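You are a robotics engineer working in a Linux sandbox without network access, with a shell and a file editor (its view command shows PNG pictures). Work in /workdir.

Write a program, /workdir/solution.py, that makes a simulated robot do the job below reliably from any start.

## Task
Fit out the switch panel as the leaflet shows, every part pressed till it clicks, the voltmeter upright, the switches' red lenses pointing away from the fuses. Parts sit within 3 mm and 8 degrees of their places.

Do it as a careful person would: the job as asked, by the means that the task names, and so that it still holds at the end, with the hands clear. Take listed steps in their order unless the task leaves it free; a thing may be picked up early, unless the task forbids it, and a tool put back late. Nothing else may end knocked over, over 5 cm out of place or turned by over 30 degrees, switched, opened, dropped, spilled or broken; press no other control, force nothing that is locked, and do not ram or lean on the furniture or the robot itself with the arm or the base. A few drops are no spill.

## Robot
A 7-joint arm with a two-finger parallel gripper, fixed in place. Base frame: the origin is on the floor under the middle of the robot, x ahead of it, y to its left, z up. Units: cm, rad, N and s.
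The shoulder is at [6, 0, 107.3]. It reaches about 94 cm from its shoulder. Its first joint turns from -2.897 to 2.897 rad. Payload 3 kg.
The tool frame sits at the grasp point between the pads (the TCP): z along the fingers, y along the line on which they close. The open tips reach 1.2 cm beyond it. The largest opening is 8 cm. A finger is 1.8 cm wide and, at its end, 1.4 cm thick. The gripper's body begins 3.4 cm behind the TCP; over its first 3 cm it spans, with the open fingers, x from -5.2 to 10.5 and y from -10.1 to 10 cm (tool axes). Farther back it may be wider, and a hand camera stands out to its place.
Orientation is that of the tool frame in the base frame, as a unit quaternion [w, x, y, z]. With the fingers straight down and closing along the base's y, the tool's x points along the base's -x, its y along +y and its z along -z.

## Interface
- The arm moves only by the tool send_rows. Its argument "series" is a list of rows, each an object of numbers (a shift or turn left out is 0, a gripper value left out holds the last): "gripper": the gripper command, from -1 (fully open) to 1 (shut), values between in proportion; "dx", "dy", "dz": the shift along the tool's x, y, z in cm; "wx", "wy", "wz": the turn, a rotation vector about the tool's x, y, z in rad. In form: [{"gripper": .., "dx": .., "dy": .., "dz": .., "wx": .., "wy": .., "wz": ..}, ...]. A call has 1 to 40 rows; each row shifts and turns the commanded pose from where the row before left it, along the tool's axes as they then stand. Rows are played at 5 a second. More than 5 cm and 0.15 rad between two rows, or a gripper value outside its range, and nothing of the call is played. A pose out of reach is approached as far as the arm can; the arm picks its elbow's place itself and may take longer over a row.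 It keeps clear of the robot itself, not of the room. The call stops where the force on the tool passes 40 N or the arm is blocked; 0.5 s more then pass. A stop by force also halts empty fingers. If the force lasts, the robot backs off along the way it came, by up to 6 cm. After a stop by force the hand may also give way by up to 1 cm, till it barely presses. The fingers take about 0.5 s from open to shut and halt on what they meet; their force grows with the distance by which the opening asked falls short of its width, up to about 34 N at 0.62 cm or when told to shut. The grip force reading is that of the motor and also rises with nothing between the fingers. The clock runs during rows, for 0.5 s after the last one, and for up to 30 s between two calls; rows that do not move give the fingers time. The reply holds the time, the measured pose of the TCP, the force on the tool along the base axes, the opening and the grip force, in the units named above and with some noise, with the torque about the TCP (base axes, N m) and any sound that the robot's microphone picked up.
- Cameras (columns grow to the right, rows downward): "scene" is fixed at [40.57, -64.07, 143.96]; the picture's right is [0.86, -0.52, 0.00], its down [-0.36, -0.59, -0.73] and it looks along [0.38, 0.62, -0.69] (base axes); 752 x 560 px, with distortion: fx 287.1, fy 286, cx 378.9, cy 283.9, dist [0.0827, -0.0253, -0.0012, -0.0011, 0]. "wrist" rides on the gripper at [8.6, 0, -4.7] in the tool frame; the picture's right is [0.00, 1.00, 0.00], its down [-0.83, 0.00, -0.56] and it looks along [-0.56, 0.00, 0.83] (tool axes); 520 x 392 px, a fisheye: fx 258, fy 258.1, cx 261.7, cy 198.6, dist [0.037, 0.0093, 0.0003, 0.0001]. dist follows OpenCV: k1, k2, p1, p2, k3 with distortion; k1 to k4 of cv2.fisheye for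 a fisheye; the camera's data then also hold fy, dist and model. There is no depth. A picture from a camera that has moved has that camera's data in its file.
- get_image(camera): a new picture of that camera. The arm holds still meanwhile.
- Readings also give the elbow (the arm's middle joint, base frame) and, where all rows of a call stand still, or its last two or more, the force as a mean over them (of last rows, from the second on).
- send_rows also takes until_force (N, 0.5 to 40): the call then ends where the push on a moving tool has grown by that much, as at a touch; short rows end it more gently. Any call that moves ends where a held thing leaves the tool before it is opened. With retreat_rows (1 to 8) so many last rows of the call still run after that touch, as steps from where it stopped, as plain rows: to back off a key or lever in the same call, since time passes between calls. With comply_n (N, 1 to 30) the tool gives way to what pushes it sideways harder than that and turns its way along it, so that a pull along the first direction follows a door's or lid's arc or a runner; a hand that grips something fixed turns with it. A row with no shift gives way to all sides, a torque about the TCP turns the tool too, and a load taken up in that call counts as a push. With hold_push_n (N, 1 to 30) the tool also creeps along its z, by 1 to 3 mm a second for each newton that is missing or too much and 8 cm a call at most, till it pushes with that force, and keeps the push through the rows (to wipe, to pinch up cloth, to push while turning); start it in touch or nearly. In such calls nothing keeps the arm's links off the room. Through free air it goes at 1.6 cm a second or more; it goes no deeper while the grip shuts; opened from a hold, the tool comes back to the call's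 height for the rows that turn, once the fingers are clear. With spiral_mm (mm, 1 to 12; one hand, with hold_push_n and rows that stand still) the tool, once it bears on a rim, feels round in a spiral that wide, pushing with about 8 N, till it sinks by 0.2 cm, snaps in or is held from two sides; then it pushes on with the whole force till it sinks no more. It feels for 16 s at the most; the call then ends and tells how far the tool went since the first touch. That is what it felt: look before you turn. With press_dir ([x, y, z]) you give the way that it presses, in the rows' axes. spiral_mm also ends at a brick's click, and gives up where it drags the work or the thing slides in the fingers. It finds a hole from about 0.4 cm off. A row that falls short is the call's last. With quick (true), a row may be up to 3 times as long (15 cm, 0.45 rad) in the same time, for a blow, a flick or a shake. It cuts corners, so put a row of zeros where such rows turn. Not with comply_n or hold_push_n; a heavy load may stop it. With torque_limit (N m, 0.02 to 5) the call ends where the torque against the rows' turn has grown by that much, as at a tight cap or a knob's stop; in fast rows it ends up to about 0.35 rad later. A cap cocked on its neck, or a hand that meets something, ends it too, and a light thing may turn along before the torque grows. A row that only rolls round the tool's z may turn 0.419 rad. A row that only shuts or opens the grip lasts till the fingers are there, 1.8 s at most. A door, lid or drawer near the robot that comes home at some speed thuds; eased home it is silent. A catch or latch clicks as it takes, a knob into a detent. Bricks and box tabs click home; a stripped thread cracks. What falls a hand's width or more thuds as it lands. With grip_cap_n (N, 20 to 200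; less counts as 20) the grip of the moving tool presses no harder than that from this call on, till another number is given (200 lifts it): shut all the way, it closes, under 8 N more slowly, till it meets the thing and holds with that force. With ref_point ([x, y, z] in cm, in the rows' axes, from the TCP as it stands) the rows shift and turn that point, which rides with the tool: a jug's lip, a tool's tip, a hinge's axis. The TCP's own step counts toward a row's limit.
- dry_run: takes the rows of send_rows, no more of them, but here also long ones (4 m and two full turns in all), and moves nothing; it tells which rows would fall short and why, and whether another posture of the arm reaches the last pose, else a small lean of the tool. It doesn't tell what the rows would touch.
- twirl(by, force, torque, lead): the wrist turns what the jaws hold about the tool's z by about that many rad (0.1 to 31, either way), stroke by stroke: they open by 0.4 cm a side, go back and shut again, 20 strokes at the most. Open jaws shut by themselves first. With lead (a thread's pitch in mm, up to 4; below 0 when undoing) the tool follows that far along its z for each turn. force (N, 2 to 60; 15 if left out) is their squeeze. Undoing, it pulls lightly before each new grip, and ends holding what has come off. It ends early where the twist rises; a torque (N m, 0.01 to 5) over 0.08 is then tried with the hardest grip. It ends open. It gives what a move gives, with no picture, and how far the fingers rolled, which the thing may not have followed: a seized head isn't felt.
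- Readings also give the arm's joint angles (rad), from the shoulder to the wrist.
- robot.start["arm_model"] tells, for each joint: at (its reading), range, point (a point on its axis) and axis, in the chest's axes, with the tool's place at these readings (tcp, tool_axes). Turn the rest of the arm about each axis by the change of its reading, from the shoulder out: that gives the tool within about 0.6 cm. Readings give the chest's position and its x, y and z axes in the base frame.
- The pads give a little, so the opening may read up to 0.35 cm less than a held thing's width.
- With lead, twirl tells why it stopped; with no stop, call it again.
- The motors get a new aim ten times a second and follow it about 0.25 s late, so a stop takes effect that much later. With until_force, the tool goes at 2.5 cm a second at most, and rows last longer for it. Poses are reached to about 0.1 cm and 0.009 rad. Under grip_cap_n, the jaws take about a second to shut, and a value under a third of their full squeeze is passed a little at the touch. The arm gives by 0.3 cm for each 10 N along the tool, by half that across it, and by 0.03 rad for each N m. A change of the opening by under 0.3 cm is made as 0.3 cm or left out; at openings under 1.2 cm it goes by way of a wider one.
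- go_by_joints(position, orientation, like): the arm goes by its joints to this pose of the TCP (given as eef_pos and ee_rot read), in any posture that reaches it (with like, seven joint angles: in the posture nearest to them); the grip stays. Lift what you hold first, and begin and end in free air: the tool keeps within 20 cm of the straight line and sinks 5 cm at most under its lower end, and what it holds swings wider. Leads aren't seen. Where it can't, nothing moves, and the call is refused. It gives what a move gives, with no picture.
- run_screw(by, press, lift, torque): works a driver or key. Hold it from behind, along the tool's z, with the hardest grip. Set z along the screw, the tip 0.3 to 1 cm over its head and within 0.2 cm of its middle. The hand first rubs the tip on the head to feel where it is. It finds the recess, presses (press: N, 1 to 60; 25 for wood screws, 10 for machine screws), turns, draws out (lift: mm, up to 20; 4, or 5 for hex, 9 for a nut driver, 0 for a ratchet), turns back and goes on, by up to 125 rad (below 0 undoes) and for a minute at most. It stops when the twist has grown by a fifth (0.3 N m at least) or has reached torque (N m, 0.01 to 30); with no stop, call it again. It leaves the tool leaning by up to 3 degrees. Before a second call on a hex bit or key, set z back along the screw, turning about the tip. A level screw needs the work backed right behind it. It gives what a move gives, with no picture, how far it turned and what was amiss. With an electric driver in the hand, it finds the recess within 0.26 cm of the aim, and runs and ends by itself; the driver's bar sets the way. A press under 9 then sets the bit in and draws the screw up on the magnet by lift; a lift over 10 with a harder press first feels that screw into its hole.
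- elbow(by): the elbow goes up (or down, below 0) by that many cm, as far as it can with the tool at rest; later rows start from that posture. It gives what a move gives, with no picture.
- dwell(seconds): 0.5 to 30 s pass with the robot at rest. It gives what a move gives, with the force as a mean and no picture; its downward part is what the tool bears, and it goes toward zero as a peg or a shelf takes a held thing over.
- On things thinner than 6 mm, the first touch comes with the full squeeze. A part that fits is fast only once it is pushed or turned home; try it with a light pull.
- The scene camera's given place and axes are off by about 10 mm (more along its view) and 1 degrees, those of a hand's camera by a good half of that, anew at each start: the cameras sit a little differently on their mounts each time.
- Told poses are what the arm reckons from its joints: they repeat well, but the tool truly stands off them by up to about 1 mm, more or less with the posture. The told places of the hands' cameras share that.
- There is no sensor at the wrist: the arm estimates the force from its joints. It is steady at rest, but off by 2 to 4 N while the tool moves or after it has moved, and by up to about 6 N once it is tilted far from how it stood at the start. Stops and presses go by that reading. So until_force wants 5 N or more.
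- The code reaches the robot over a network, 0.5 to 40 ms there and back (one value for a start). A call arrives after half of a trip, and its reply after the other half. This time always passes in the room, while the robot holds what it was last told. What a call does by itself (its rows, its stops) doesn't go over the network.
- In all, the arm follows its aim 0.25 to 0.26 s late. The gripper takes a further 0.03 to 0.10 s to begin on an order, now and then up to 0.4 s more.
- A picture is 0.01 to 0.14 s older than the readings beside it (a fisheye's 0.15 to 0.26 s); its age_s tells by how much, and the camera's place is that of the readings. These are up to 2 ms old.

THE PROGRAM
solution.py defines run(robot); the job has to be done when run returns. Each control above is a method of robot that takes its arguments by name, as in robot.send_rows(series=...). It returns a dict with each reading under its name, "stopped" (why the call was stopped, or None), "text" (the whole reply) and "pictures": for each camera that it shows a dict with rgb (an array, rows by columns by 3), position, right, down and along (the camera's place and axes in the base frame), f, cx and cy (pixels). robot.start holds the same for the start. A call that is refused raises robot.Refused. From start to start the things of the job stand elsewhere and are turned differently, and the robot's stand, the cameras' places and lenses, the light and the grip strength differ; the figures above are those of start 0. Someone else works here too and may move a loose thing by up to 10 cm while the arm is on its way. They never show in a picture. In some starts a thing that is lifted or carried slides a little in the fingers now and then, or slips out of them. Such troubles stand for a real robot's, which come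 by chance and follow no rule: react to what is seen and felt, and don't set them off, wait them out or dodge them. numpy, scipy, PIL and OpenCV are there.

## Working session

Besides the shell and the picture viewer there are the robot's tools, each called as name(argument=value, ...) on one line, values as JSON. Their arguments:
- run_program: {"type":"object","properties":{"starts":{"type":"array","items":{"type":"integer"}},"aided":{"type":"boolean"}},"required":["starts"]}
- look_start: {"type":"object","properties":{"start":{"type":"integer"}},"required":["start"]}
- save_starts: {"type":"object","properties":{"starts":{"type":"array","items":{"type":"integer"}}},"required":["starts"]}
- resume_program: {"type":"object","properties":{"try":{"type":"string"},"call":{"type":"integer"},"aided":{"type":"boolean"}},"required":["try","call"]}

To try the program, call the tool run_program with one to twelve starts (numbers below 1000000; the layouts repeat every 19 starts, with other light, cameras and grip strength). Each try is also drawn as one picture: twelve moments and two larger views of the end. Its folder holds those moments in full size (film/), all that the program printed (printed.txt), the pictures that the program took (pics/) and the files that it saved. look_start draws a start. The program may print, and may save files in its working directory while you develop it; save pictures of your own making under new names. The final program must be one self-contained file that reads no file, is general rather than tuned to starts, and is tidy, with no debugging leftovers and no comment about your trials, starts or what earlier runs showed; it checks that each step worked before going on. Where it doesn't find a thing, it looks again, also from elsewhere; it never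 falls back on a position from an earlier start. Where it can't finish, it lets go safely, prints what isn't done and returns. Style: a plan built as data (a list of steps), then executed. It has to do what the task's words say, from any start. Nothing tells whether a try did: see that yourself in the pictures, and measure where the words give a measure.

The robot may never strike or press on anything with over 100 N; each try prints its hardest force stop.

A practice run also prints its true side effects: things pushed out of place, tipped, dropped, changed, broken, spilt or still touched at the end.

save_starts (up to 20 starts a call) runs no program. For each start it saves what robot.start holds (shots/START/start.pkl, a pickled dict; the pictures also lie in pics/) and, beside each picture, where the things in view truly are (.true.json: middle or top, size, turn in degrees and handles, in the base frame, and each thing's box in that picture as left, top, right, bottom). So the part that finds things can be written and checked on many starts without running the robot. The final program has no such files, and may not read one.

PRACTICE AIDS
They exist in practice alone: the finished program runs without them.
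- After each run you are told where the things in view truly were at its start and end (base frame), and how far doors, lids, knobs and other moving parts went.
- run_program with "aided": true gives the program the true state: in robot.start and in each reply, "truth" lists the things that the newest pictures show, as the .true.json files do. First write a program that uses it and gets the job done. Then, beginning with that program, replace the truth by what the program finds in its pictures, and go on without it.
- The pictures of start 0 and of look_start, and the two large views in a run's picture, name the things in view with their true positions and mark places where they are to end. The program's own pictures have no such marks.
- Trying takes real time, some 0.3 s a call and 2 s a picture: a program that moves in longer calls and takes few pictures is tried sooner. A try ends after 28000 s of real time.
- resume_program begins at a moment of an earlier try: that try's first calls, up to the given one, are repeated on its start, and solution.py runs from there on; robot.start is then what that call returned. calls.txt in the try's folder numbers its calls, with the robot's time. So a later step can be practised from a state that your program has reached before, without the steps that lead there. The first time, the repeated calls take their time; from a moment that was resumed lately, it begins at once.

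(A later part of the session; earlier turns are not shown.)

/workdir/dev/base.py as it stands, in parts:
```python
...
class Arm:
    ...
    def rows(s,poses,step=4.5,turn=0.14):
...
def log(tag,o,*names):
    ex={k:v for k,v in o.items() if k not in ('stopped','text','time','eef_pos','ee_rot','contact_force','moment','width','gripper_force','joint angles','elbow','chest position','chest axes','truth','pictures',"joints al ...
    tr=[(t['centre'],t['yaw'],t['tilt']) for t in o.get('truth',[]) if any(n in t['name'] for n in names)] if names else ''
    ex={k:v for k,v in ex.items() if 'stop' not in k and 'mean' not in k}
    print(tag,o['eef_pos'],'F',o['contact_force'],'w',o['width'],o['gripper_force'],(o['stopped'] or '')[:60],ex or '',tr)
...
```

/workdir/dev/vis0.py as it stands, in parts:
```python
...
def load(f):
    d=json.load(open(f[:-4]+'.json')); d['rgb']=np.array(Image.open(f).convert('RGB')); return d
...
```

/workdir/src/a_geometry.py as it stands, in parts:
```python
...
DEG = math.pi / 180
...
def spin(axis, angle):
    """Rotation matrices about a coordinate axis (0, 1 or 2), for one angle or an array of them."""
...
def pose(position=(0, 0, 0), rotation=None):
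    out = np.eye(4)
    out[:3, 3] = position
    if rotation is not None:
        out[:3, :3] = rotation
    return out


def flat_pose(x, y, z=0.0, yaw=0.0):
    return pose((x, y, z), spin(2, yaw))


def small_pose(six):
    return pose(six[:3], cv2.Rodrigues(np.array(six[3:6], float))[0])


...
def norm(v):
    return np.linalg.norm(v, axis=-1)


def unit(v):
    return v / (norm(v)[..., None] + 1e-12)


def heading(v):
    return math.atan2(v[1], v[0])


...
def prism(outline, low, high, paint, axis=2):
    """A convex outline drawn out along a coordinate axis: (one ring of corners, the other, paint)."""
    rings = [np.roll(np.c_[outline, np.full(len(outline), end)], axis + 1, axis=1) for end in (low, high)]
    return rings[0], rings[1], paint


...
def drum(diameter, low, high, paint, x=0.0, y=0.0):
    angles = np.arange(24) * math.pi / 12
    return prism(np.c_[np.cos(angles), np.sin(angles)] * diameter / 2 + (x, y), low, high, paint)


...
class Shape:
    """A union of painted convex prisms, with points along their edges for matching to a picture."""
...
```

```bash
cd /workdir; cat dev/base.py; cat dev/kin.py; cat dev/vis0.py
```

```text
import math, time
import numpy as np
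import cv2
from scipy.spatial.transform import Rotation as Rot

def quat_R(q): return Rot.from_quat([q[1],q[2],q[3],q[0]]).as_matrix()
def R_quat(R):
    x,y,z,w=Rot.from_matrix(R).as_quat(); return [w,x,y,z]
def Rz(a): return Rot.from_rotvec([0,0,a]).as_matrix()
def Ry(a): return Rot.from_rotvec([0,a,0]).as_matrix()
def Rx(a): return Rot.from_rotvec([a,0,0]).as_matrix()
DOWN=np.diag([-1.,1,-1])
def tool(yaw,pitch=0.):
    "fingers lean toward heading yaw by pitch"
    return Rz(yaw)@Ry(-pitch)@DOWN
class Arm:
    def __init__(s,robot):
        s.r=robot; s.take(robot.start)
    def take(s,o):
        s.o=o; s.p=np.array(o['eef_pos'],float); s.R=quat_R(o['ee_rot']); return o
    def rows(s,poses,step=4.5,turn=0.14):
        p,R=s.p,s.R; out=[]
        for p1,R1 in poses:
            p1=np.array(p1,float)
            rv=Rot.from_matrix(R.T@R1).as_rotvec()
            n=max(1,int(math.ceil(max(np.linalg.norm(p1-p)/step,np.linalg.norm(rv)/turn))))
            d=(p1-p)/n; dR=Rot.from_rotvec(rv/n).as_matrix()
            for i in range(n):
                l=R.T@d
                out.append(dict(dx=l[0],dy=l[1],dz=l[2],wx=rv[0]/n,wy=rv[1]/n,wz=rv[2]/n))
                R=R@dR
            p=p1
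        return [{k:float(v) for k,v in r.items()} for r in out]
    def move(s,p,R=None,step=4.5,**kw):
        rows=s.rows([(p,s.R if R is None else R)],step)
        for i in range(0,len(rows),40):
            o=s.take(s.r.send_rows(series=rows[i:i+40],**kw))
            if o['stopped']: print('STOP',o['stopped']); break
        return o
    def grip(s,w,**kw):
        return s.take(s.r.send_rows(series=[dict(gripper=float(np.clip(1-w/4,-1,1)))]*3,**kw))
    def pic(s,c='wrist'):
        return s.r.get_image(camera=c)['pictures'][c]
CAM=np.array([8.6,0,-4.7])
def cam_pose(target,dist,yaw,elev):
    "camera looks at target from dist, heading yaw, looking down by elev"
    R=tool(yaw,math.pi/2-elev-math.radians(34.2))
    a=R@np.array([-0.5624,0,0.8269])
    return np.array(target)-dist*a-R@CAM,R
def goj(a,p,R,q=None):
    q=best_q(p,R) if q is None else q
    if q is None: print('no ik',p); return None
    try:
        o=a.take(a.r.go_by_joints(position=[float(v) for v in p],orientation=[float(v) for v in R_quat(R)],like=[float(v) for v in q]))
    except a.r.Refused as e:
        print('refused',e); return None
    if 0: print('goj',np.round(q,2),o['joint angles'],np.round(a.p-p,2),o['stopped'],o['time'])
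    return o
r=math.radians
def log(tag,o,*names):
    ex={k:v for k,v in o.items() if k not in ('stopped','text','time','eef_pos','ee_rot','contact_force','moment','width','gripper_force','joint angles','elbow','chest position','chest axes','truth','pictures',"joints allow a turn about the tool's z of")}
    tr=[(t['centre'],t['yaw'],t['tilt']) for t in o.get('truth',[]) if any(n in t['name'] for n in names)] if names else ''
    ex={k:v for k,v in ex.items() if 'stop' not in k and 'mean' not in k}
    print(tag,o['eef_pos'],'F',o['contact_force'],'w',o['width'],o['gripper_force'],(o['stopped'] or '')[:60],ex or '',tr)
def shift(a,d,step=1.,still=0,**kw):
    d=np.array(d,float); n=max(1,int(np.ceil(np.linalg.norm(d)/step-1e-6))); l=a.R.T@d/n
    return a.take(a.r.send_rows(series=[dict(dx=float(l[0]),dy=float(l[1]),dz=float(l[2]))]*n+[dict(dz=0.)]*still,**kw))
def go(a,p,R):
    a.move(p,R); a.move(p,R)
def hop(a,p,R,z=90):
    a.move([a.p[0],a.p[1],max(z,a.p[2])]); goj(a,np.array([p[0],p[1],z]),R); go(a,p,R)
def look(a,tag,*names):
    a.r.dwell(seconds=0.5); o=a.r.get_image(camera='wrist'); log(tag,dict(a.o,truth=o.get('truth',[])),*names); return o
def fine(a,p,R,n=4,say=False):
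    a.move(p,R)
    for i in range(n):
        e=np.array(p)-a.p; w=Rot.from_matrix(a.R.T@R).as_rotvec()
        if say: print('   err',np.round(e,2),np.round(w,4))
        if abs(e).max()<0.025 and abs(w).max()<0.004: break
        a.move(p,R)
def push(a,n,d=0.25,dirn=(0,0,-1),lim=34):
    for i in range(n):
        o=shift(a,np.array(dirn)*d,0.13,still=2); log('  push',o)
        if 'heard' in o or o['contact_force'][2]>lim: break
def hd(a): return np.array([math.cos(r(a)),math.sin(r(a)),0.])
UP=np.array([0,0,1.])
def truth(a,name):
    o=a.r.get_image(camera='wrist')
    for t in o['truth']:
        if name in t['name']: print('   truth',name,t['centre'],t['yaw'],t['tilt'],t['foot_top_z']); return np.array(t['centre']),t['yaw']
    print('   not seen',name); return None,None
def via(a,p,R,z,R2=None):
    a.move([a.p[0],a.p[1],z])
    if R2 is not None: a.move([p[0],p[1],z],R2)
    a.move([p[0],p[1],z],R); fine(a,p,R,1)
SHOULDER=np.array([6.,0,107.3])
Q_LOW=np.array([-2.862,-1.728,-2.862,0.105,-2.862,-0.576,-3.648])
Q_HIGH=np.array([2.862,1.728,2.862,3.037,2.862,3.124,2.077])
def rot(axis,a):
    a=np.asarray(a,float); R=np.zeros(a.shape+(3,3)); i,j=(axis+1)%3,(axis+2)%3
    R[...,axis,axis]=1; R[...,i,i]=R[...,j,j]=np.cos(a); R[...,j,i]=np.sin(a); R[...,i,j]=-np.sin(a)
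    return R
def fk(q):
    q=np.asarray(q,float)
    R3=rot(2,q[...,0])@rot(1,q[...,1])@rot(2,q[...,2])
    elbow=SHOULDER+R3@np.array([8.25,0,31.6])
    R4=R3@rot(1,q[...,3])
    wrist=elbow+R4@np.array([-8.25,0,38.4])
    R6=R4@rot(2,q[...,4])@rot(1,q[...,5])
    tcp=wrist+R6@np.array([-8.8,0,20.7])
    return tcp,R6@rot(2,q[...,6]),elbow,wrist
def ik(p,R,n=240):
    q7=np.linspace(Q_LOW[6],Q_HIGH[6],n)
    R6=R@rot(2,-q7)
    w=p-SHOULDER-R6@np.array([-8.8,0,20.7])
    L1,L2=math.hypot(8.25,31.6),math.hypot(8.25,38.4)
    with np.errstate(invalid='ignore',divide='ignore'):
        q4=np.arccos(((w*w).sum(1)-L1*L1-L2*L2)/(2*L1*L2))+math.atan2(8.25,31.6)+math.atan2(8.25,38.4)
        w4=np.einsum('nji,j->ni',rot(1,q4),[8.25,0,31.6])+[-8.25,0,38.4]
        w6=np.einsum('nji,nj->ni',R6,w)
        out=[]
        for s in (1,-1):
            q6=s*np.arccos(w4[:,2]/np.hypot(w6[:,0],w6[:,2]))-np.arctan2(w6[:,0],w6[:,2])
            w5=np.einsum('nij,nj->ni',rot(1,q6),w6)
            q5=np.arctan2(w4[:,1],w4[:,0])-np.arctan2(w5[:,1],w5[:,0])
            R3=R6@rot(1,-q6)@rot(2,-q5)@rot(1,-q4)
            for t in (1,-1):
                out.append(np.stack([np.arctan2(t*R3[:,1,2],t*R3[:,0,2]),t*np.arccos(np.clip(R3[:,2,2],-1,1)),np.arctan2(t*R3[:,2,1],-t*R3[:,2,0]),q4,(q5+np.pi)%(2*np.pi)-np.pi,(q6+1.8)%(2*np.pi)-1.8,q7],1))
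        q=np.concatenate(out)
        return q[((q>Q_LOW)&(q<Q_HIGH)).all(1)]
def best_q(p,R):
    q=ik(np.array(p,float),R)
    if not len(q): return None
    m=np.minimum(q-Q_LOW,Q_HIGH-q).min(1)
    e=fk(q)[2]
    c=-e[:,2]/20+np.maximum(0,0.35-m)*8+0.3*abs(q[:,2])+0.2*abs(q[:,4])
    return q[np.argmin(c)]
import json,glob,pickle
from PIL import Image
np.set_printoptions(precision=3,suppress=True,linewidth=170)
def load(f):
    d=json.load(open(f[:-4]+'.json')); d['rgb']=np.array(Image.open(f).convert('RGB')); return d
class V0:
    def __init__(s,d):
        s.d=d; s.rgb=d['rgb']; s.p0=np.array(d['position']); s.R0=Rot.from_matrix(np.array([d['right'],d['down'],d['along']]).T).as_matrix()
        s.set(np.zeros(6))
    def set(s,c):
        s.p=s.p0+s.R0@c[:3]; s.R=s.R0@Rot.from_rotvec(c[3:]).as_matrix()
    def px(s,P):
        c=(P-s.p)@s.R; r=np.hypot(c[...,0],c[...,1])+1e-9; t=np.arctan2(r,c[...,2]); k=s.d['dist']; t2=t*t
        g=t*(1+t2*(k[0]+t2*(k[1]+t2*(k[2]+t2*k[3]))))/r
        return np.stack([s.d['cx']+s.d['f']*g*c[...,0],s.d['cy']+s.d['fy']*g*c[...,1]],-1)
    def plane(s,o,ex,ey,xr,yr,res):
        X,Y=np.meshgrid(np.arange(xr[0],xr[1],1/res),np.arange(yr[1],yr[0],-1/res))
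        m=s.px(np.array(o)+X[...,None]*np.array(ex)+Y[...,None]*np.array(ey)).astype(np.float32)
        return cv2.remap(s.rgb,m[...,0],m[...,1],cv2.INTER_CUBIC)
def grid(im,xr,yr,res,gamma=0.7):
    im=(255*(im/255.)**gamma).astype(np.uint8).copy()
    for x in range(int(np.ceil(xr[0])),int(xr[1])+1):
        u=int(round((x-xr[0])*res)); cv2.putText(im,str(x),(u-5,12),0,0.4,(255,255,0),1)
        for y in range(int(np.ceil(yr[0])),int(yr[1])+1):
            v=int(round((yr[1]-y)*res)); cv2.circle(im,(u,v),1,(255,0,255),-1)
            if x==int(np.ceil(xr[0])): cv2.putText(im,str(y),(2,v+4),0,0.4,(255,255,0),1)
    return im
```

View /workdir/start0/pics/000_scene.png

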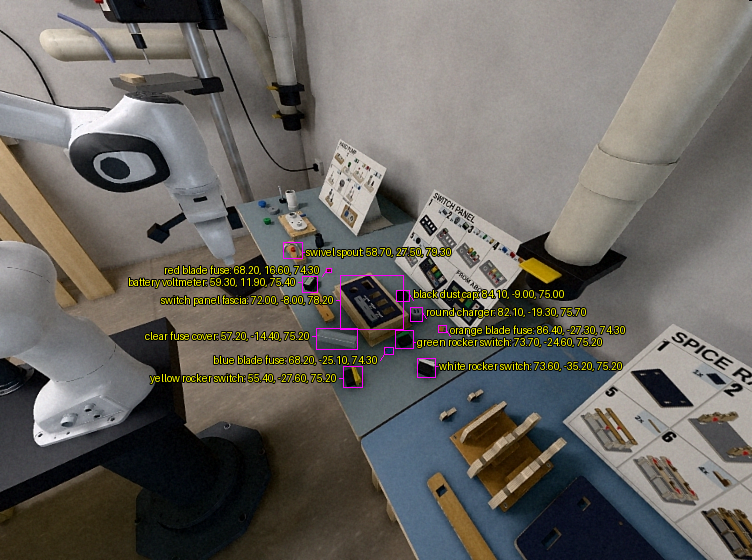

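View /workdir/start0/pics/000_wrist.png

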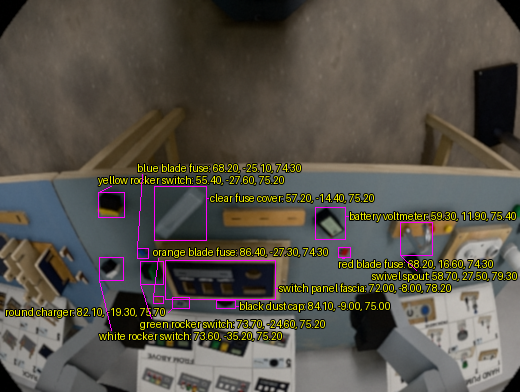

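```bash
cd /workdir; cat dev/ba.py; cat dev/t3.py; ls runs/005_start2/pics | head -50; cat shots/0/pics/*wrist.true.json | head -c 2500; cat dev/mont.py dev/crop.py
```

```text
from scipy.optimize import least_squares
from scipy.ndimage import map_coordinates
def seg(a,b,n=None,m=0.15):
    a,b=np.array(a,float),np.array(b,float); t=np.linspace(m,1-m,n or 5)[:,None]
    return np.stack([a+t*(b-a),a+t*(b-a)+0.02*(b-a)/np.linalg.norm(b-a)],1)
def rect(cx,cy,w,h,z,n=5,m=0.15):
    c=[(cx-w/2,cy-h/2,z),(cx+w/2,cy-h/2,z),(cx+w/2,cy+h/2,z),(cx-w/2,cy+h/2,z)]
    return np.concatenate([seg(c[i],c[(i+1)%4],n,m) for i in range(4)])
def circ(cx,cy,r,z,n=20):
    a=np.arange(n)*2*np.pi/n; a=np.stack([a,a+0.01],1)
    return np.stack([cx+r*np.cos(a),cy+r*np.sin(a),z+0*a],-1)
def search(v,E,rad):
    q=v.px(E); t=q[:,1]-q[:,0]; t/=np.linalg.norm(t,axis=1,keepdims=True)+1e-12; n=np.stack([-t[:,1],t[:,0]],1)
    s=np.arange(-rad-1,rad+1.01,0.25)
    g=0
    img=v.rgb.astype(np.float32)
    for o in (-1.5,0,1.5):
        m=(q[:,0,None]+s[None,:,None]*n[:,None]+o*t[:,None]).astype(np.float32)
        g=g+cv2.remap(img,m[...,0],m[...,1],cv2.INTER_CUBIC)
    from scipy.ndimage import gaussian_filter1d
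    g=np.linalg.norm(gaussian_filter1d(g/3,2.0,axis=1,order=1),axis=2)[:,4:-4]*4; s=s[4:-4]
    k=np.argmax(g*np.exp(-0.5*(s/rad)**2),1); k=np.clip(k,1,len(s)-2); i=np.arange(len(k))
    for _ in range(3):
        k=np.clip(k+np.where(g[i,k+1]>g[i,k],1,np.where(g[i,k-1]>g[i,k],-1,0)),1,len(s)-2)
    a,b,c=g[i,k-1],g[i,k],g[i,k+1]
    off=s[k]+0.25*np.clip(0.5*(a-c)/(a-2*b+c-1e-9),-1,1)
    ok=(b>4)&(q[:,0,0]>5)&(q[:,0,0]<515)&(q[:,0,1]>5)&(q[:,0,1]<(290 if not getattr(v,'free',0) else 385))&(b>=a)&(b>=c)
    return q[:,0]+off[:,None]*n,n,ok
for f in ('base','kin','vis0','ba'): exec(open(f+'.py').read())
fs=sorted(glob.glob('../runs/005_start2/pics/*wrist.png'))[1:10]
vs=[V0(load(f)) for f in fs]
P=dict(x=72,y=-3,a=-np.pi/2,h=78.3,vu=-6.45,vv=2.8,vw=4.7,vh=2.7,r1=-0.75,r2=3.25,r3=7.25,rv=2.5,rw=2.25,rh=3.9,cu=-6.4,cv=-2.4,cr=1.5,bu=3.25,bv=-3.4,bw=11.5,bh=2.4,bz=79.1,s1=-0.75,s2=3.25,s3=7.25,sv=-3.4,sw=1.5,sh=0.25,ow=23.4,oh=13.9,oz=78.3,fw=21,fh=11.5,c0=0,c1=0,c2=0,c3=0,c4=0,c5=0,tu=-8,tv=-13.3,tw=13,th=3,tz=75.2,td=4.5,tsw=1.5,tsh=0.25)
def model(P,lvl):
    g=type('o',(),P)
    E=[rect(g.vu,g.vv,g.vw,g.vh,g.h)]+[rect(u,g.rv,g.rw,g.rh,g.h) for u in (g.r1,g.r2,g.r3)]+[circ(g.cu,g.cv,g.cr,g.h),rect(0,0,g.fw,g.fh,g.h,10)]
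    if lvl>0:
        E+=[rect(g.bu,g.bv,g.bw,g.bh,g.bz,8),rect(0,0,g.ow,g.oh,g.oz,8),rect(g.tu,g.tv,g.tw,g.th,g.tz,8)]
    if lvl>1:
        E+=[rect(u,g.sv,g.sw,g.sh,g.bz,3,0.35) for u in (g.s1,g.s2,g.s3)]+[rect(g.tu+k*g.td,g.tv,g.tsw,g.tsh,g.tz,3,0.35) for k in (-1,0,1)]
    return np.concatenate(E)@Rz(g.a).T+[g.x,g.y,0]
cam=['c%d'%i for i in range(6)]
def fit(keys,lvl,rad,sc):
    for v in vs: v.set(np.array([P[k] for k in cam]))
    E=model(P,lvl); M=[search(v,E,rad) for v in vs]
    x0=np.array([P[k] for k in keys],float)
    def res(x):
        Q=dict(P,**dict(zip(keys,x))); E=model(Q,lvl)[:,0]; r=[]
        for v,(q,n,ok) in zip(vs,M):
            v.set(np.array([Q[k] for k in cam])); r.append((((v.px(E)-q)*n).sum(1))[ok])
        return np.concatenate(r+[(x-x0)*0.1])
    o=least_squares(res,x0,loss='cauchy',f_scale=sc,x_scale='jac',max_nfev=15); P.update(zip(keys,o.x)); print(rad,np.median(abs(o.fun)),len(o.fun))
P['c2']=0.6;P['c0']=-0.5
for rad in (14,12,10,8,6,4): fit(cam+['x','y','a'],0,rad,rad/3)
k0=[k for k in P if k[0] not in 'bsot']
for rad in (4,3,3): fit(k0,0,rad,0.7)
k1=[k for k in P if k[0]!='s' and k not in('td','tsw','tsh')]
for rad in (10,8,6,4,3,2): fit(k1,1,rad,rad/4)
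for rad in (4,3,2,2): fit(list(P),2,rad,0.4)
print({k:round(float(v),3) for k,v in P.items()})
pickle.dump(P,open('P2.pkl','wb'))
ims=[]
for v in vs[:6]:
    im=cv2.resize(v.rgb,None,fx=1.4,fy=1.4)
    for q in v.px(model(P,2)[:,0]): cv2.circle(im,tuple(int(t) for t in (q+0.5)*1.4),1,(255,0,0),-1)
    ims.append(im[::-1,::-1][100:])
Image.fromarray(np.vstack([np.hstack(ims[:3]),np.hstack(ims[3:])])).save('/tmp/m.png')
000_scene.json
000_scene.png
000_wrist.json
000_wrist.png
002_scene.json
002_scene.png
004_scene.json
004_scene.png
010_wrist.json
010_wrist.png
015_wrist.json
015_wrist.png
020_wrist.json
020_wrist.png
025_wrist.json
025_wrist.png
030_wrist.json
030_wrist.png
035_wrist.json
035_wrist.png
039_wrist.json
039_wrist.png
044_wrist.json
044_wrist.png
049_wrist.json
049_wrist.png
054_wrist.json
054_wrist.png
060_wrist.json
060_wrist.png
065_wrist.json
065_wrist.png
070_wrist.json
070_wrist.png
075_wrist.json
075_wrist.png
080_wrist.json
080_wrist.png
085_wrist.json
085_wrist.png
090_wrist.json
090_wrist.png
095_wrist.json
095_wrist.png
100_wrist.json
100_wrist.png
105_wrist.json
105_wrist.png
109_wrist.json
109_wrist.png
{"time_s": 0.0, "things": [{"name": "battery voltmeter", "centre": [59.3, 11.9, 75.4], "size": [4.9, 3.0, 2.8], "yaw": 42.0, "tilt": 0, "foot_top_z": [74.0, 76.8], "box": [315, 207, 345, 239]}, {"name": "round charger", "centre": [82.1, -19.3, 75.7], "size": [3.7, 3.7, 3.5], "yaw": 61.0, "tilt": 0, "foot_top_z": [74.0, 77.5], "box": [172, 297, 189, 308]}, {"name": "yellow rocker switch", "centre": [55.4, -27.6, 75.2], "size": [2.5, 4.4, 4.0], "yaw": 167.0, "tilt": 85, "foot_top_z": [73.8, 76.6], "box": [98, 192, 124, 217]}, {"name": "green rocker switch", "centre": [73.7, -24.6, 75.2], "size": [2.5, 4.4, 4.0], "yaw": -94.0, "tilt": 85, "foot_top_z":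 [73.8, 76.6], "box": [140, 261, 163, 284]}, {"name": "white rocker switch", "centre": [73.6, -35.2, 75.2], "size": [2.5, 4.4, 4.0], "yaw": -147.0, "tilt": 85, "foot_top_z": [73.8, 76.6], "box": [99, 257, 123, 280]}, {"name": "orange blade fuse", "centre": [86.4, -27.3, 74.3], "size": [1.9, 0.6, 1.9], "yaw": -141.0, "tilt": 87, "foot_top_z": [73.9, 74.6], "box": [153, 296, 163, 303]}, {"name": "red blade fuse", "centre": [68.2, 16.6, 74.3], "size": [1.9, 0.6, 1.9], "yaw": 170.0, "tilt": 87, "foot_top_z": [73.9, 74.6], "box": [338, 247, 350, 257]}, {"name": "blue blade fuse", "centre": [68.2, -25.1, 74.3], "size": [1.9, 0.6, 1.9], "yaw": 25.0, "tilt": 87, "foot_top_z": [73.9, 74.6], "box": [137, 248, 148, 258]}, {"name": "clear fuse cover", "centre": [57.2, -14.4, 75.2], "size": [11.8, 2.8, 2.5], "yaw": -46.0, "tilt": 0, "foot_top_z": [74.0, 76.5], "box": [154, 186, 206, 240]}, {"name": "black dust cap", "centre": [84.1, -9.0, 75.0], "size": [4.4, 4.4, 2.1], "yaw": 6.0, "tilt": 0, "foot_top_z": [74.0, 76.1], "box": [216, 300, 235, 308]}, {"name": "swivel spout", "centre": [58.7, 27.5, 79.3], "size": [1.9, 6.1, 9.6], "yaw": -90.0, "tilt": 2, "foot_top_z": [74.4, 84.2], "box": [400, 222, 432, 255]}, {"name": "switch panel fascia", "centre": [72.0, -8.0, 78.2], "size": [21.0, 11.5, 1.7], "yaw": -90.0, "tilt": 0, "foot_top_z": [77.4, 79.1], "box": [165, 260, 275, 299]}]}import sys,glob
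from PIL import Image,ImageDraw
def mont(files,out,cols=3,scale=1,rot=True):
    ims=[]
    for f in files:
        im=Image.open(f).convert('RGB')
        if rot and 'wrist' in f: im=im.rotate(180)
        im=im.resize((int(im.width*scale),int(im.height*scale)),Image.LANCZOS)
        ImageDraw.Draw(im).text((3,3),f.split('/')[-1],fill=(255,255,0))
        ims.append(im)
    w=max(i.width for i in ims);h=max(i.height for i in ims)
    W=Image.new('RGB',(w*min(cols,len(ims)),h*((len(ims)+cols-1)//cols)))
    for k,i in enumerate(ims): W.paste(i,(w*(k%cols),h*(k//cols)))
    W.save(out)
if __name__=='__main__':
    mont(sys.argv[4:],sys.argv[1],int(sys.argv[2]),float(sys.argv[3]))
import sys
from PIL import Image,ImageDraw
out,cols,sc,x0,y0,x1,y1=sys.argv[1],int(sys.argv[2]),float(sys.argv[3]),*map(int,sys.argv[4:8]); fs=sys.argv[8:]
w,h=int((x1-x0)*sc),int((y1-y0)*sc)
W=Image.new('RGB',(w*cols,h*((len(fs)+cols-1)//cols)))
for i,f in enumerate(fs):
    im=Image.open(f).convert('RGB').rotate(180).crop((x0,y0,x1,y1)).resize((w,h),Image.BICUBIC).point(lambda v:255*(v/255)**0.65)
    ImageDraw.Draw(im).text((3,3),f.split('/')[-1],fill=(255,255,0)); W.paste(im,(w*(i%cols),h*(i//cols)))
W.save(out)
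```

```bash
cd /workdir; python3 dev/mont.py /tmp/m.png 4 0.95 $(ls runs/005_start2/pics/*wrist.png | sed -n '2,13p'); python3 dev/mont.py /tmp/m2.png 4 0.95 $(ls runs/005_start2/pics/*wrist.png | sed -n '14,25p'); cat runs/005_start2/pics/010_wrist.json; python3 -c "
import pickle;print({k:round(float(v),3) for k,v in pickle.load(open('dev/P2.pkl','rb')).items()})"
```

```text
{"position": [60.95, -2.98, 97.09], "right": [0.0001, 1.0, -0.001], "down": [0.8666, 0.0004, 0.4991], "along": [0.4991, -0.0009, -0.8666], "f": 258.0, "cx": 261.7, "cy": 198.6, "fy": 258.1, "dist": [0.037, 0.0093, 0.0003, 0.0001], "model": "fisheye", "age_s": 0.234}{'x': 72.023, 'y': -3.021, 'a': -1.567, 'h': 78.295, 'vu': -6.487, 'vv': 2.665, 'vw': 4.598, 'vh': 2.633, 'r1': -0.839, 'r2': 3.203, 'r3': 7.248, 'rv': 2.403, 'rw': 2.178, 'rh': 3.783, 'cu': -6.484, 'cv': -2.537, 'cr': 1.447, 'bu': 3.189, 'bv': -3.444, 'bw': 11.353, 'bh': 2.24, 'bz': 79.12, 's1': -0.853, 's2': 3.195, 's3': 7.234, 'sv': -3.44, 'sw': 1.514, 'sh': 0.233, 'ow': 23.706, 'oh': 14.12, 'oz': 78.057, 'fw': 21.188, 'fh': 11.641, 'c0': 0.587, 'c1': 0.141, 'c2': 1.405, 'c3': -0.002, 'c4': -0.002, 'c5': -0.002, 'tu': -8.705, 'tv': -13.736, 'tw': 14.357, 'th': 3.297, 'tz': 74.749, 'td': 4.899, 'tsw': 1.585, 'tsh': 0.269}
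```

View /tmp/m.png

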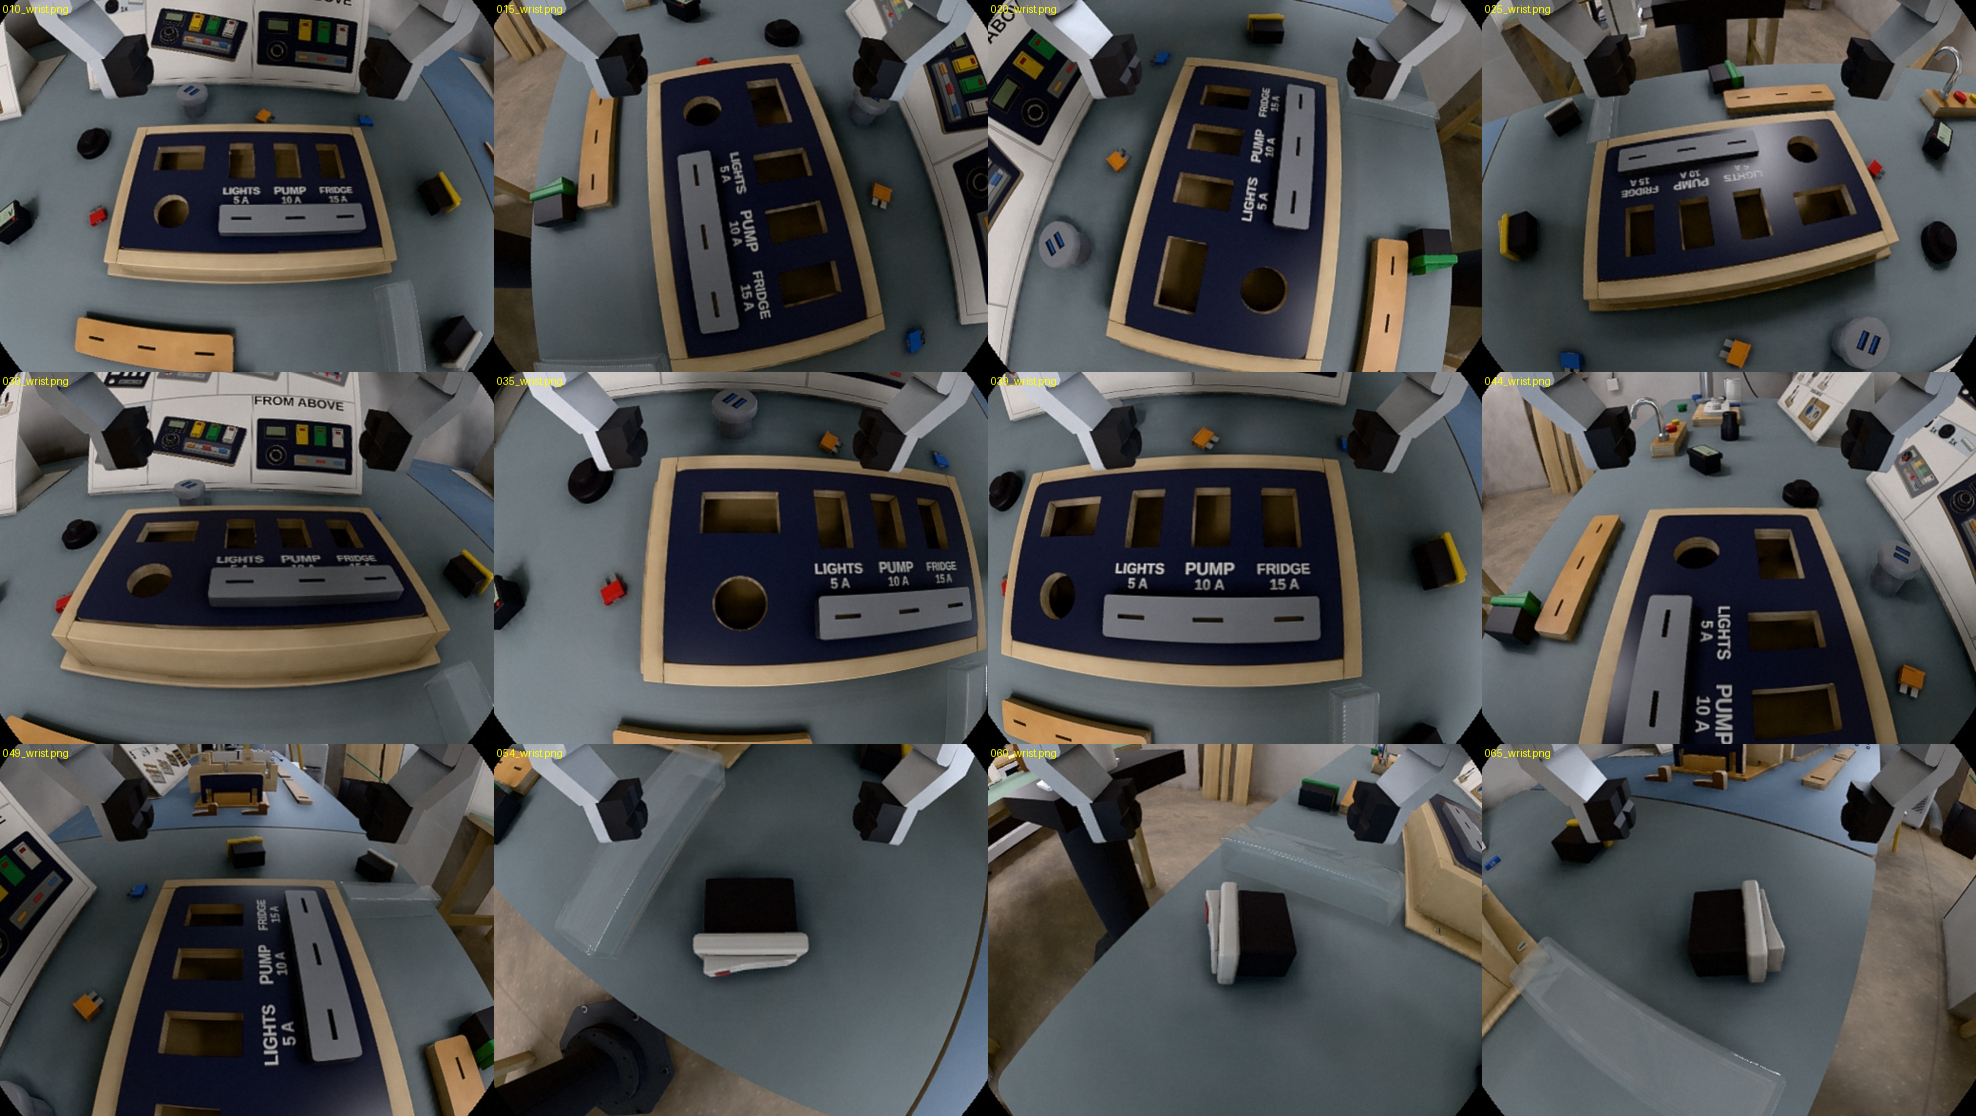

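View /tmp/m2.png

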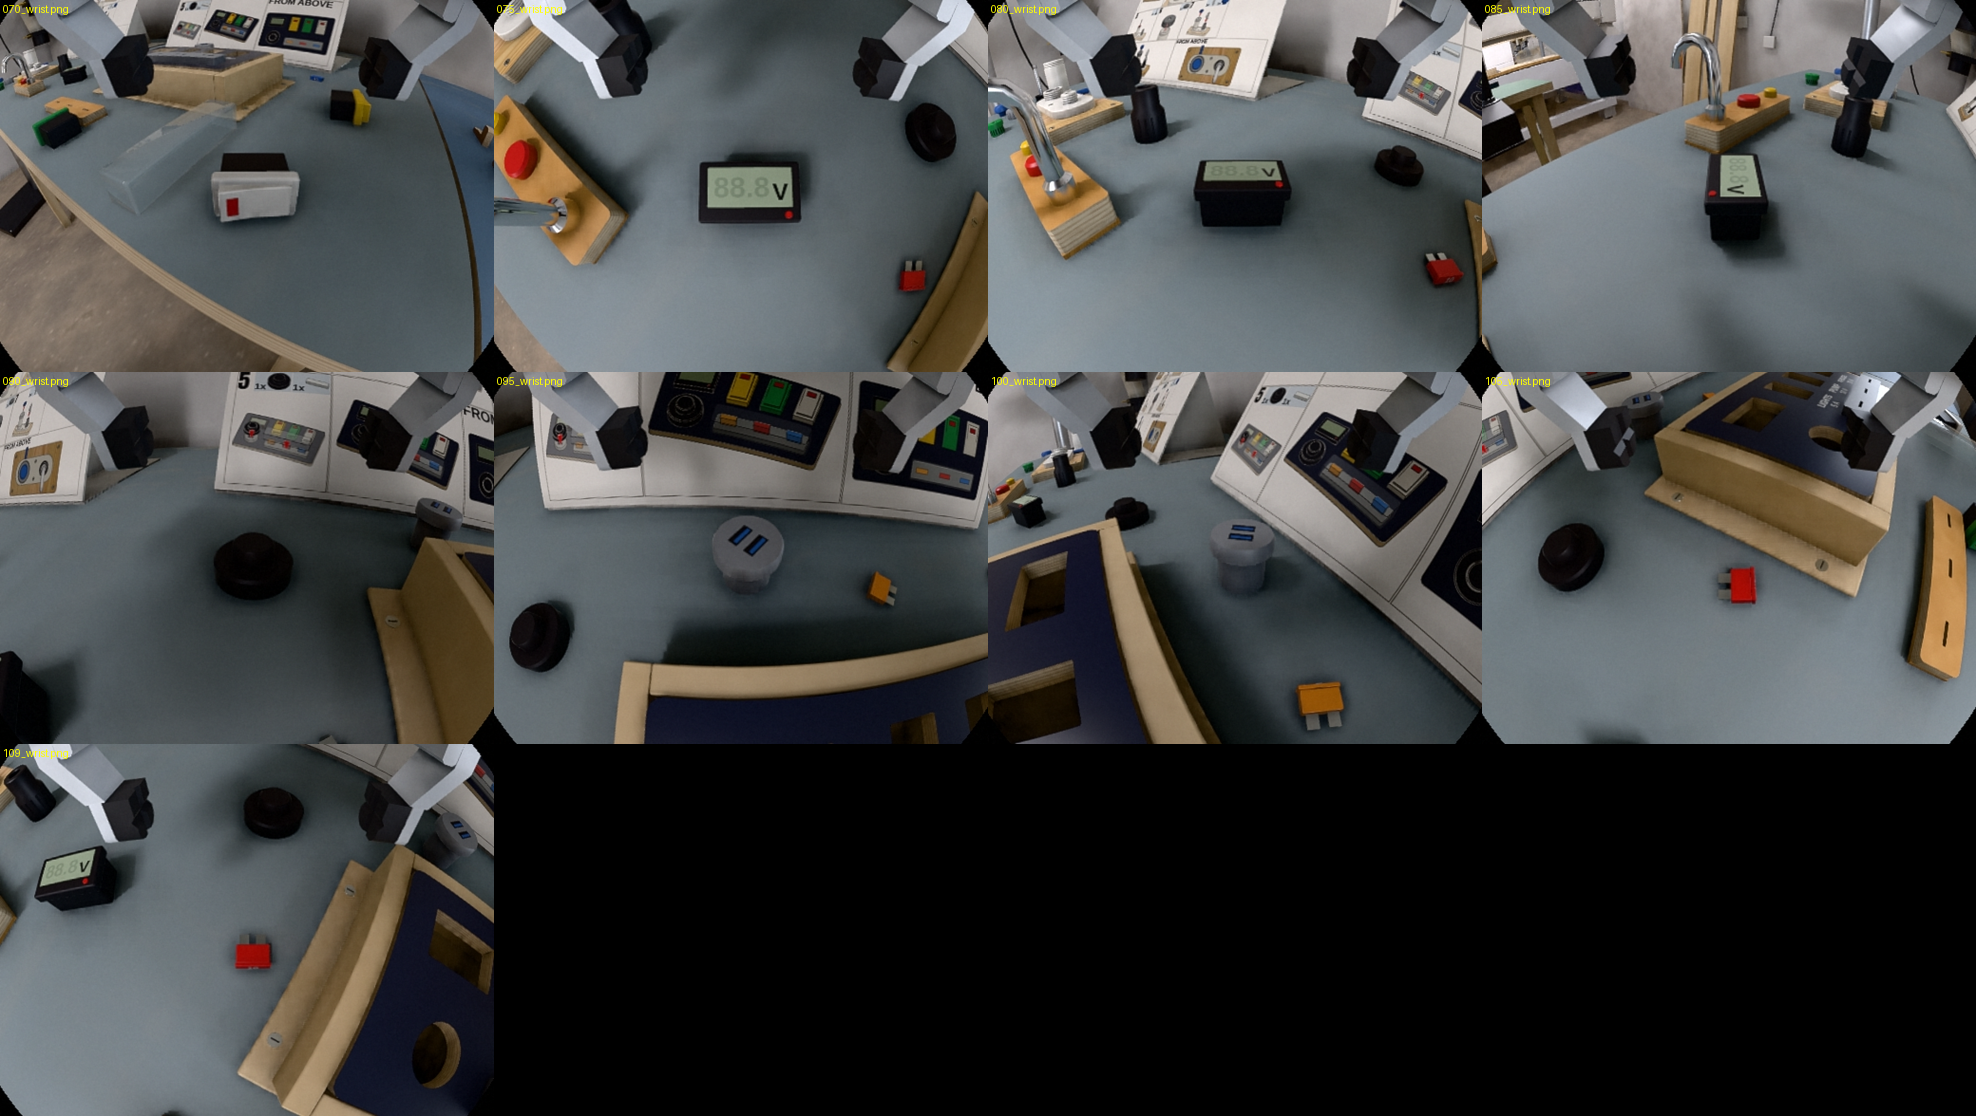

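```bash
cd /workdir; cat > src/c_view.py <<'EOF'


# ---------------------------------------------------------------- pictures

class View:
    """A picture with its lens and the pose that it was taken from."""

    def __init__(self, picture):
        axes = Rotation.from_matrix(np.array([picture[key] for key in ("right", "down", "along")]).T)
        self.told = self.pose = pose(picture["position"], axes.as_matrix())
        self.rgb = np.asarray(picture["rgb"], np.float32)
        self.focal = np.array([picture["f"], picture.get("fy", picture["f"])])
        self.centre = np.array([picture["cx"], picture["cy"]])
        self.dist = np.r_[picture.get("dist", []), np.zeros(5)]
        self.fisheye = picture.get("model") == "fisheye"

    @property
    def eye(self):
        return self.pose[:3, 3]

    def pixels(self, points):
        """Where points appear in the picture; far outside it for those beyond the lens's field."""
        local = (points - self.eye) @ self.pose[:3, :3]
        side, k = local[..., :2], self.dist
        angle = np.arctan2(norm(side), local[..., 2])
        if self.fisheye:
            flat = unit(side) * (angle * np.polyval([k[3], k[2], k[1], k[0], 1], angle ** 2))[..., None]
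        else:
            slope = np.tan(np.minimum(angle, 1.1))
            flat = unit(side) * (slope * np.polyval([k[4], k[1], k[0], 1], slope ** 2))[..., None]
        return np.where((angle < 1.08)[..., None], self.centre + self.focal * flat, -99.0)

    def covers(self, pixels):
        return ((pixels > 2) & (pixels < np.array(self.rgb.shape[1::-1]) - 3)).all(-1)

    def colours(self, pixels):
        return cv2.remap(self.rgb, pixels.astype(np.float32), None, cv2.INTER_LINEAR)


def level_grid(low, high, height, step):
    """Points of a level plane as a picture: x along the columns, y along the rows."""
    x, y = np.meshgrid(np.arange(low[0], high[0] + step / 2, step), np.arange(low[1], high[1] + step / 2, step))
    return np.stack([x, y, np.full_like(x, height)], -1)


def find_panel(view, low, high, height, step, yaws):
    """The best match of the dark fascia in its wooden rim, from -1 to 1, and the bench frame that it gives."""
    grid = level_grid(low, high, height + FASCIA_TOP, step)
    pixels = view.pixels(grid)
    light = np.log(view.colours(pixels) + 10)
    warmth, brightness = light[..., 0] - light[..., 2], light.mean(-1)
    reach = math.ceil(15 / step)
    around = level_grid([-reach * step] * 2, [reach * step] * 2, 0, step)
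    best = -1, None
    for yaw in yaws:
        x, y, _ = np.moveaxis(around @ spin(2, yaw), -1, 0)
        outside = np.maximum(abs(x) - FASCIA[0] / 2, abs(y) - FASCIA[1] / 2)
        rim = outside > 0
        block = (abs(x - BLOCK[0]) < BLOCK[2] / 2) & (abs(y - BLOCK[1]) < BLOCK[3] / 2)
        holes = (abs(y - 2.5) < 1.6) & (abs(x) < 8.5)
        mask = (outside < 1.2).astype(np.float32)
        score = 0
        for image, pattern in ((warmth, rim + 0.25 * block + 0.3 * holes), (brightness, rim + 0.8 * block)):
            area = mask.sum()
            pattern = (pattern - (pattern * mask).sum() / area) * mask
            mean, square = (cv2.filter2D(image ** power, -1, mask / area) for power in (1, 2))
            spread = np.sqrt(np.maximum(square - mean ** 2, 0) + 0.01)
            score = score + cv2.filter2D(image, -1, pattern / math.sqrt((pattern ** 2).sum() * area)) / spread / 2
        score[~view.covers(pixels)] = -1
        at = np.unravel_index(score.argmax(), score.shape)
        if score[at] > best[0]:
            best = score[at], flat_pose(*grid[at][:2], height, yaw)
    return best
EOF
cat > /tmp/t.py <<'EOF'
import pickle,json,time
exec(open('/workdir/src/a_geometry.py').read())
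FASCIA_TOP=4.3;FASCIA=(21,11.5);BLOCK=(3.2,-3.4,11.2,2.2)
exec(open('/workdir/src/c_view.py').read())
for s in range(19):
    st=pickle.load(open(f'/workdir/shots/{s}/start.pkl','rb'))
    tr=[t for t in json.load(open(f'/workdir/shots/{s}/pics/000_scene.true.json'))['things'] if 'fascia' in t['name']]
    tr=tr or [t for t in json.load(open(f'/workdir/shots/{s}/pics/000_wrist.true.json'))['things'] if 'fascia' in t['name']]
    out=[]
    for c in ('scene','wrist'):
        t0=time.time();sc,F=find_panel(View(st['pictures'][c]),(-30,-95),(100,95),74,0.7,np.arange(0,360,6)*DEG)
        out.append('%s %.2f (%.1f %.1f %.0f) %.1fs'%(c,sc,F[0,3],F[1,3],heading(F[:2,0])/DEG,time.time()-t0))
    print(s,tr and (tr[0]['centre'],tr[0]['yaw']),*out)
EOF
python3 /tmp/t.py
```

```text
0 ([72.0, -8.0, 78.2], -90.0) scene 0.56 (70.1 -9.6 -90) 1.4s wrist 0.54 (72.9 -8.9 -90) 1.4s
1 ([56.6, 31.1, 78.2], -45.0) scene 0.63 (54.0 31.0 -42) 1.4s wrist 0.58 (56.1 31.7 -42) 1.4s
2 [] scene 0.62 (72.2 -6.1 -90) 1.4s wrist 0.58 (72.2 -4.0 -90) 1.4s
3 [] scene 0.62 (69.4 -4.0 -90) 1.4s wrist 0.49 (70.8 -3.3 -90) 1.4s
4 [] scene 0.60 (31.6 56.2 -42) 1.4s wrist 0.44 (32.3 55.5 -42) 1.4s
5 ([45.9, 41.7, 78.2], -45.0) scene 0.62 (44.9 42.9 -48) 1.4s wrist 0.62 (47.0 41.5 -42) 1.4s
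6 [] scene 0.63 (21.8 63.2 0) 1.4s wrist 0.46 (87.6 -4.7 150) 1.4s
7 ([72.0, -3.0, 78.2], -90.0) scene 0.48 (72.9 -1.9 -84) 1.4s wrist 0.54 (73.6 -4.7 -90) 1.4s
8 ([31.8, 55.9, 78.2], -45.0) scene 0.60 (33.0 56.9 -42) 1.4s wrist 0.44 (31.6 55.5 -48) 1.2s
9 [] scene 0.62 (72.2 -8.9 -90) 1.2s wrist 0.49 (67.3 -79.6 90) 1.3s
10 [] scene 0.59 (45.6 41.5 -48) 1.4s wrist 0.53 (44.9 42.2 -42) 1.2s
11 [] scene 0.49 (75.0 -2.6 -90) 1.2s wrist 0.45 (72.2 1.6 -90) 1.1s
12 ([46.0, 41.7, 78.2], -45.0) scene 0.65 (46.3 42.2 -42) 1.5s wrist 0.61 (44.9 42.2 -42) 1.6s
13 ([56.6, 38.2, 78.2], -45.0) scene 0.56 (58.2 37.3 -48) 1.5s wrist 0.56 (56.8 38.0 -42) 1.5s
14 ([23.0, 62.0, 78.2], 0.0) scene 0.58 (21.8 62.5 0) 1.5s wrist 0.58 (22.5 61.1 0) 1.5s
15 [] scene 0.62 (71.5 -6.8 -90) 1.5s wrist 0.50 (71.5 -6.8 -84) 1.5s
16 ([42.4, 45.3, 78.2], -45.0) scene 0.54 (41.4 45.0 -48) 1.5s wrist 0.58 (42.8 45.0 -42) 1.5s
17 [] scene 0.66 (50.5 39.4 -42) 1.5s wrist 0.62 (49.8 38.0 -48) 1.5s
18 ([53.0, 41.7, 78.2], -45.0) scene 0.58 (54.0 41.5 -42) 1.5s wrist 0.59 (53.3 42.2 -42) 1.5s
```

```bash
cd /workdir; cat > src/b_models.py <<'EOF'


# ---------------------------------------------------------------- the kit

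BENCH_HEIGHT = 74.0
FASCIA = (21.0, 11.5)
FASCIA_TOP, BLOCK_TOP = 4.3, 5.1
BLOCK = (3.2, -3.4, 11.2, 2.2)
COLUMNS = (-0.8, 3.2, 7.2)
METER_HOLE, CHARGER_HOLE, ROCKER_ROW = (-6.4, 2.6), (-6.4, -2.5), 2.4

CRADLE = Shape(box(23.5, 14.0, 0, 4.05, "wood"), box(26.8, 15.0, 0, 0.3, "wood"),
               box(*FASCIA, 4.05, FASCIA_TOP, "navy"), box(*BLOCK[2:], FASCIA_TOP, BLOCK_TOP, "grey", *BLOCK[:2]),
               spacing=0.6)
PANEL_MARKS = Shape(box(*FASCIA, FASCIA_TOP, FASCIA_TOP + 0.001, "navy"),
                    box(4.56, 2.6, FASCIA_TOP, FASCIA_TOP + 0.002, "wood", *METER_HOLE),
                    drum(2.88, FASCIA_TOP, FASCIA_TOP + 0.002, "wood", *CHARGER_HOLE),
                    *(box(2.16, 3.74, FASCIA_TOP, FASCIA_TOP + 0.002, "wood", x, ROCKER_ROW) for x in COLUMNS),
                    box(*BLOCK[2:], BLOCK_TOP - 0.001, BLOCK_TOP, "grey", *BLOCK[:2]), spacing=0.4)
LEAFLETS = Shape(prism([(19.5, 0), (34, 27), (60, 27), (60, 0)], -70, 70, "white", axis=0), spacing=2.0)


def rocker_shape(colour):
    return Shape(box(2.1, 3.6, 0, 2.35, "black"), box(2.5, 4.4, 2.35, 3.25, colour),
                 prism([(-1.75, 3.25), (1.75, 3.25), (1.75, 3.68), (-1.75, 3.45)], -0.9, 0.9, colour, axis=0),
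                 prism([(0, 3.25), (1.75, 3.25), (1.75, 4.0), (0, 3.57)], -0.9, 0.9, colour, axis=0),
                 prism([(0.95, 3.7), (1.55, 3.7), (1.55, 3.98), (0.95, 3.83)], -0.55, 0.55, "red", axis=0))


def fuse_shape(colour):
    return Shape(box(1.85, 0.5, 0.65, 1.7, colour), box(1.95, 0.6, 1.7, 1.95, colour),
                 *(box(0.55, 0.07, 0, 0.65, "metal", x) for x in (-0.455, 0.455)), spacing=0.2)


METER_SHAPE = Shape(box(4.4, 2.45, 0, 2.05, "black"), box(4.9, 3.0, 2.05, 2.8, "black"),
                    box(4.2, 2.0, 2.8, 2.81, "display", y=0.22), drum(0.4, 2.8, 2.81, "red", 1.87, -1.13))
CHARGER_SHAPE = Shape(drum(2.8, 0, 2.5, "grey"), drum(3.7, 2.5, 3.5, "grey"),
                      *(box(1.35, 0.55, 3.5, 3.51, "port", y=y) for y in (-0.5, 0.5)))
CAP_SHAPE = Shape(drum(4.4, 0, 1.25, "black"), drum(2.1, 1.25, 2.1, "black"))
COVER_SHAPE = Shape(box(11.8, 2.8, 0, 2.5, "clear"))


# ---------------------------------------------------------------- the hand

def finger_shape(opening):
    outlines = ([(0, 1.2), (1.4, 1.2), (1.4, -0.6), (0, -0.6)], [(0.2, -0.6), (1.4, -0.6), (2.8, -3.4), (0.2, -3.4)])
    return Shape(*(prism((np.array(outline) + (opening / 2, 0)) * (side, 1), -half, half, "hand", axis=0)
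                   for outline, half in zip(outlines, (0.9, 1.05)) for side in (-1, 1)), spacing=0.6)


HAND_BODY = Shape(prism([(-3.4, -2), (-3.4, 2), (-6, 3.2), (-10, 3.2), (-10, -3.2), (-6, -3.2)], -10.2, 10.2, "hand", 1),
                  prism([(-4.5, -5.2), (-4.5, 0), (-10, 0), (-10, -5.2)], -4, 4, "hand", 1),
                  prism([(-4.5, 7), (-4.5, 8.9), (-6, 10.5), (-9, 10.5), (-12, 3), (-7, 3)], -2.2, 2.2, "hand", 1),
                  drum(10.5, -26, -10, "hand"), spacing=1.5)
EOF
cat > dev/lib.py <<'EOF'
import glob,json,pickle,time,os,sys
from PIL import Image
for _f in sorted(glob.glob('/workdir/src/[a-z]_*.py')): exec(compile(open(_f).read(),_f,'exec'))
np.set_printoptions(precision=3,suppress=True,linewidth=170)
def loadpic(f):
    d=json.load(open(f[:-4]+'.json')); d['rgb']=np.array(Image.open(f).convert('RGB')); return d
def show(ims,cols,out='/tmp/m.png'):
    h=max(i.shape[0] for i in ims);w=max(i.shape[1] for i in ims)
    W=np.zeros((h*((len(ims)+cols-1)//cols),w*min(cols,len(ims)),3),np.uint8)
    for k,i in enumerate(ims): W[h*(k//cols):h*(k//cols)+i.shape[0],w*(k%cols):w*(k%cols)+i.shape[1]]=i
    Image.fromarray(W).save(out)
def gam(im,g=0.7): return (255*(np.clip(im,0,255)/255.)**g).astype(np.uint8)
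def label(im,t,y=12):
    im=np.ascontiguousarray(im); cv2.putText(im,t,(2,y),0,0.42,(255,255,0),1); return im
def overlay(v,pts,centre=None,half=60,scale=3,cols=None):
    q=v.pixels(pts)
    c=np.round(q.mean(0) if centre is None else centre).astype(int)
    M=np.array([[scale,0,(half-c[0])*scale],[0,scale,(half-c[1])*scale]],float)
    im=gam(cv2.warpAffine(v.rgb,M,(int(2*half*scale),int(2*half*scale)),flags=cv2.INTER_CUBIC))
    for k,p in enumerate(q@M[:,:2].T+M[:,2]): cv2.circle(im,(int(round(p[0])),int(round(p[1]))),1,(255,0,255) if cols is None else cols[k],-1)
    return np.ascontiguousarray(im[::-1,::-1])
EOF
cat > /tmp/t.py <<'EOF'
exec(open('/workdir/dev/lib.py').read())
v=View(loadpic('/workdir/runs/005_start2/pics/075_wrist.png'))
a=34.2*DEG
told=pose((8.58,-0.03,-4.77),np.array([[0,1,0],[-math.cos(a),0,-math.sin(a)],[-math.sin(a),0,math.cos(a)]]).T)
ims=[]
for c in ((0.587,0.141,1.405),(0.587,0.141,1.0)):
    v.pose=told@small_pose(c+(-0.002,-0.002,-0.002))
    ims.append(overlay(v,finger_shape(8).points,(260,260),260,1.8))
show(ims,2)
EOF
python3 /tmp/t.py
```

```text
(no output)
```

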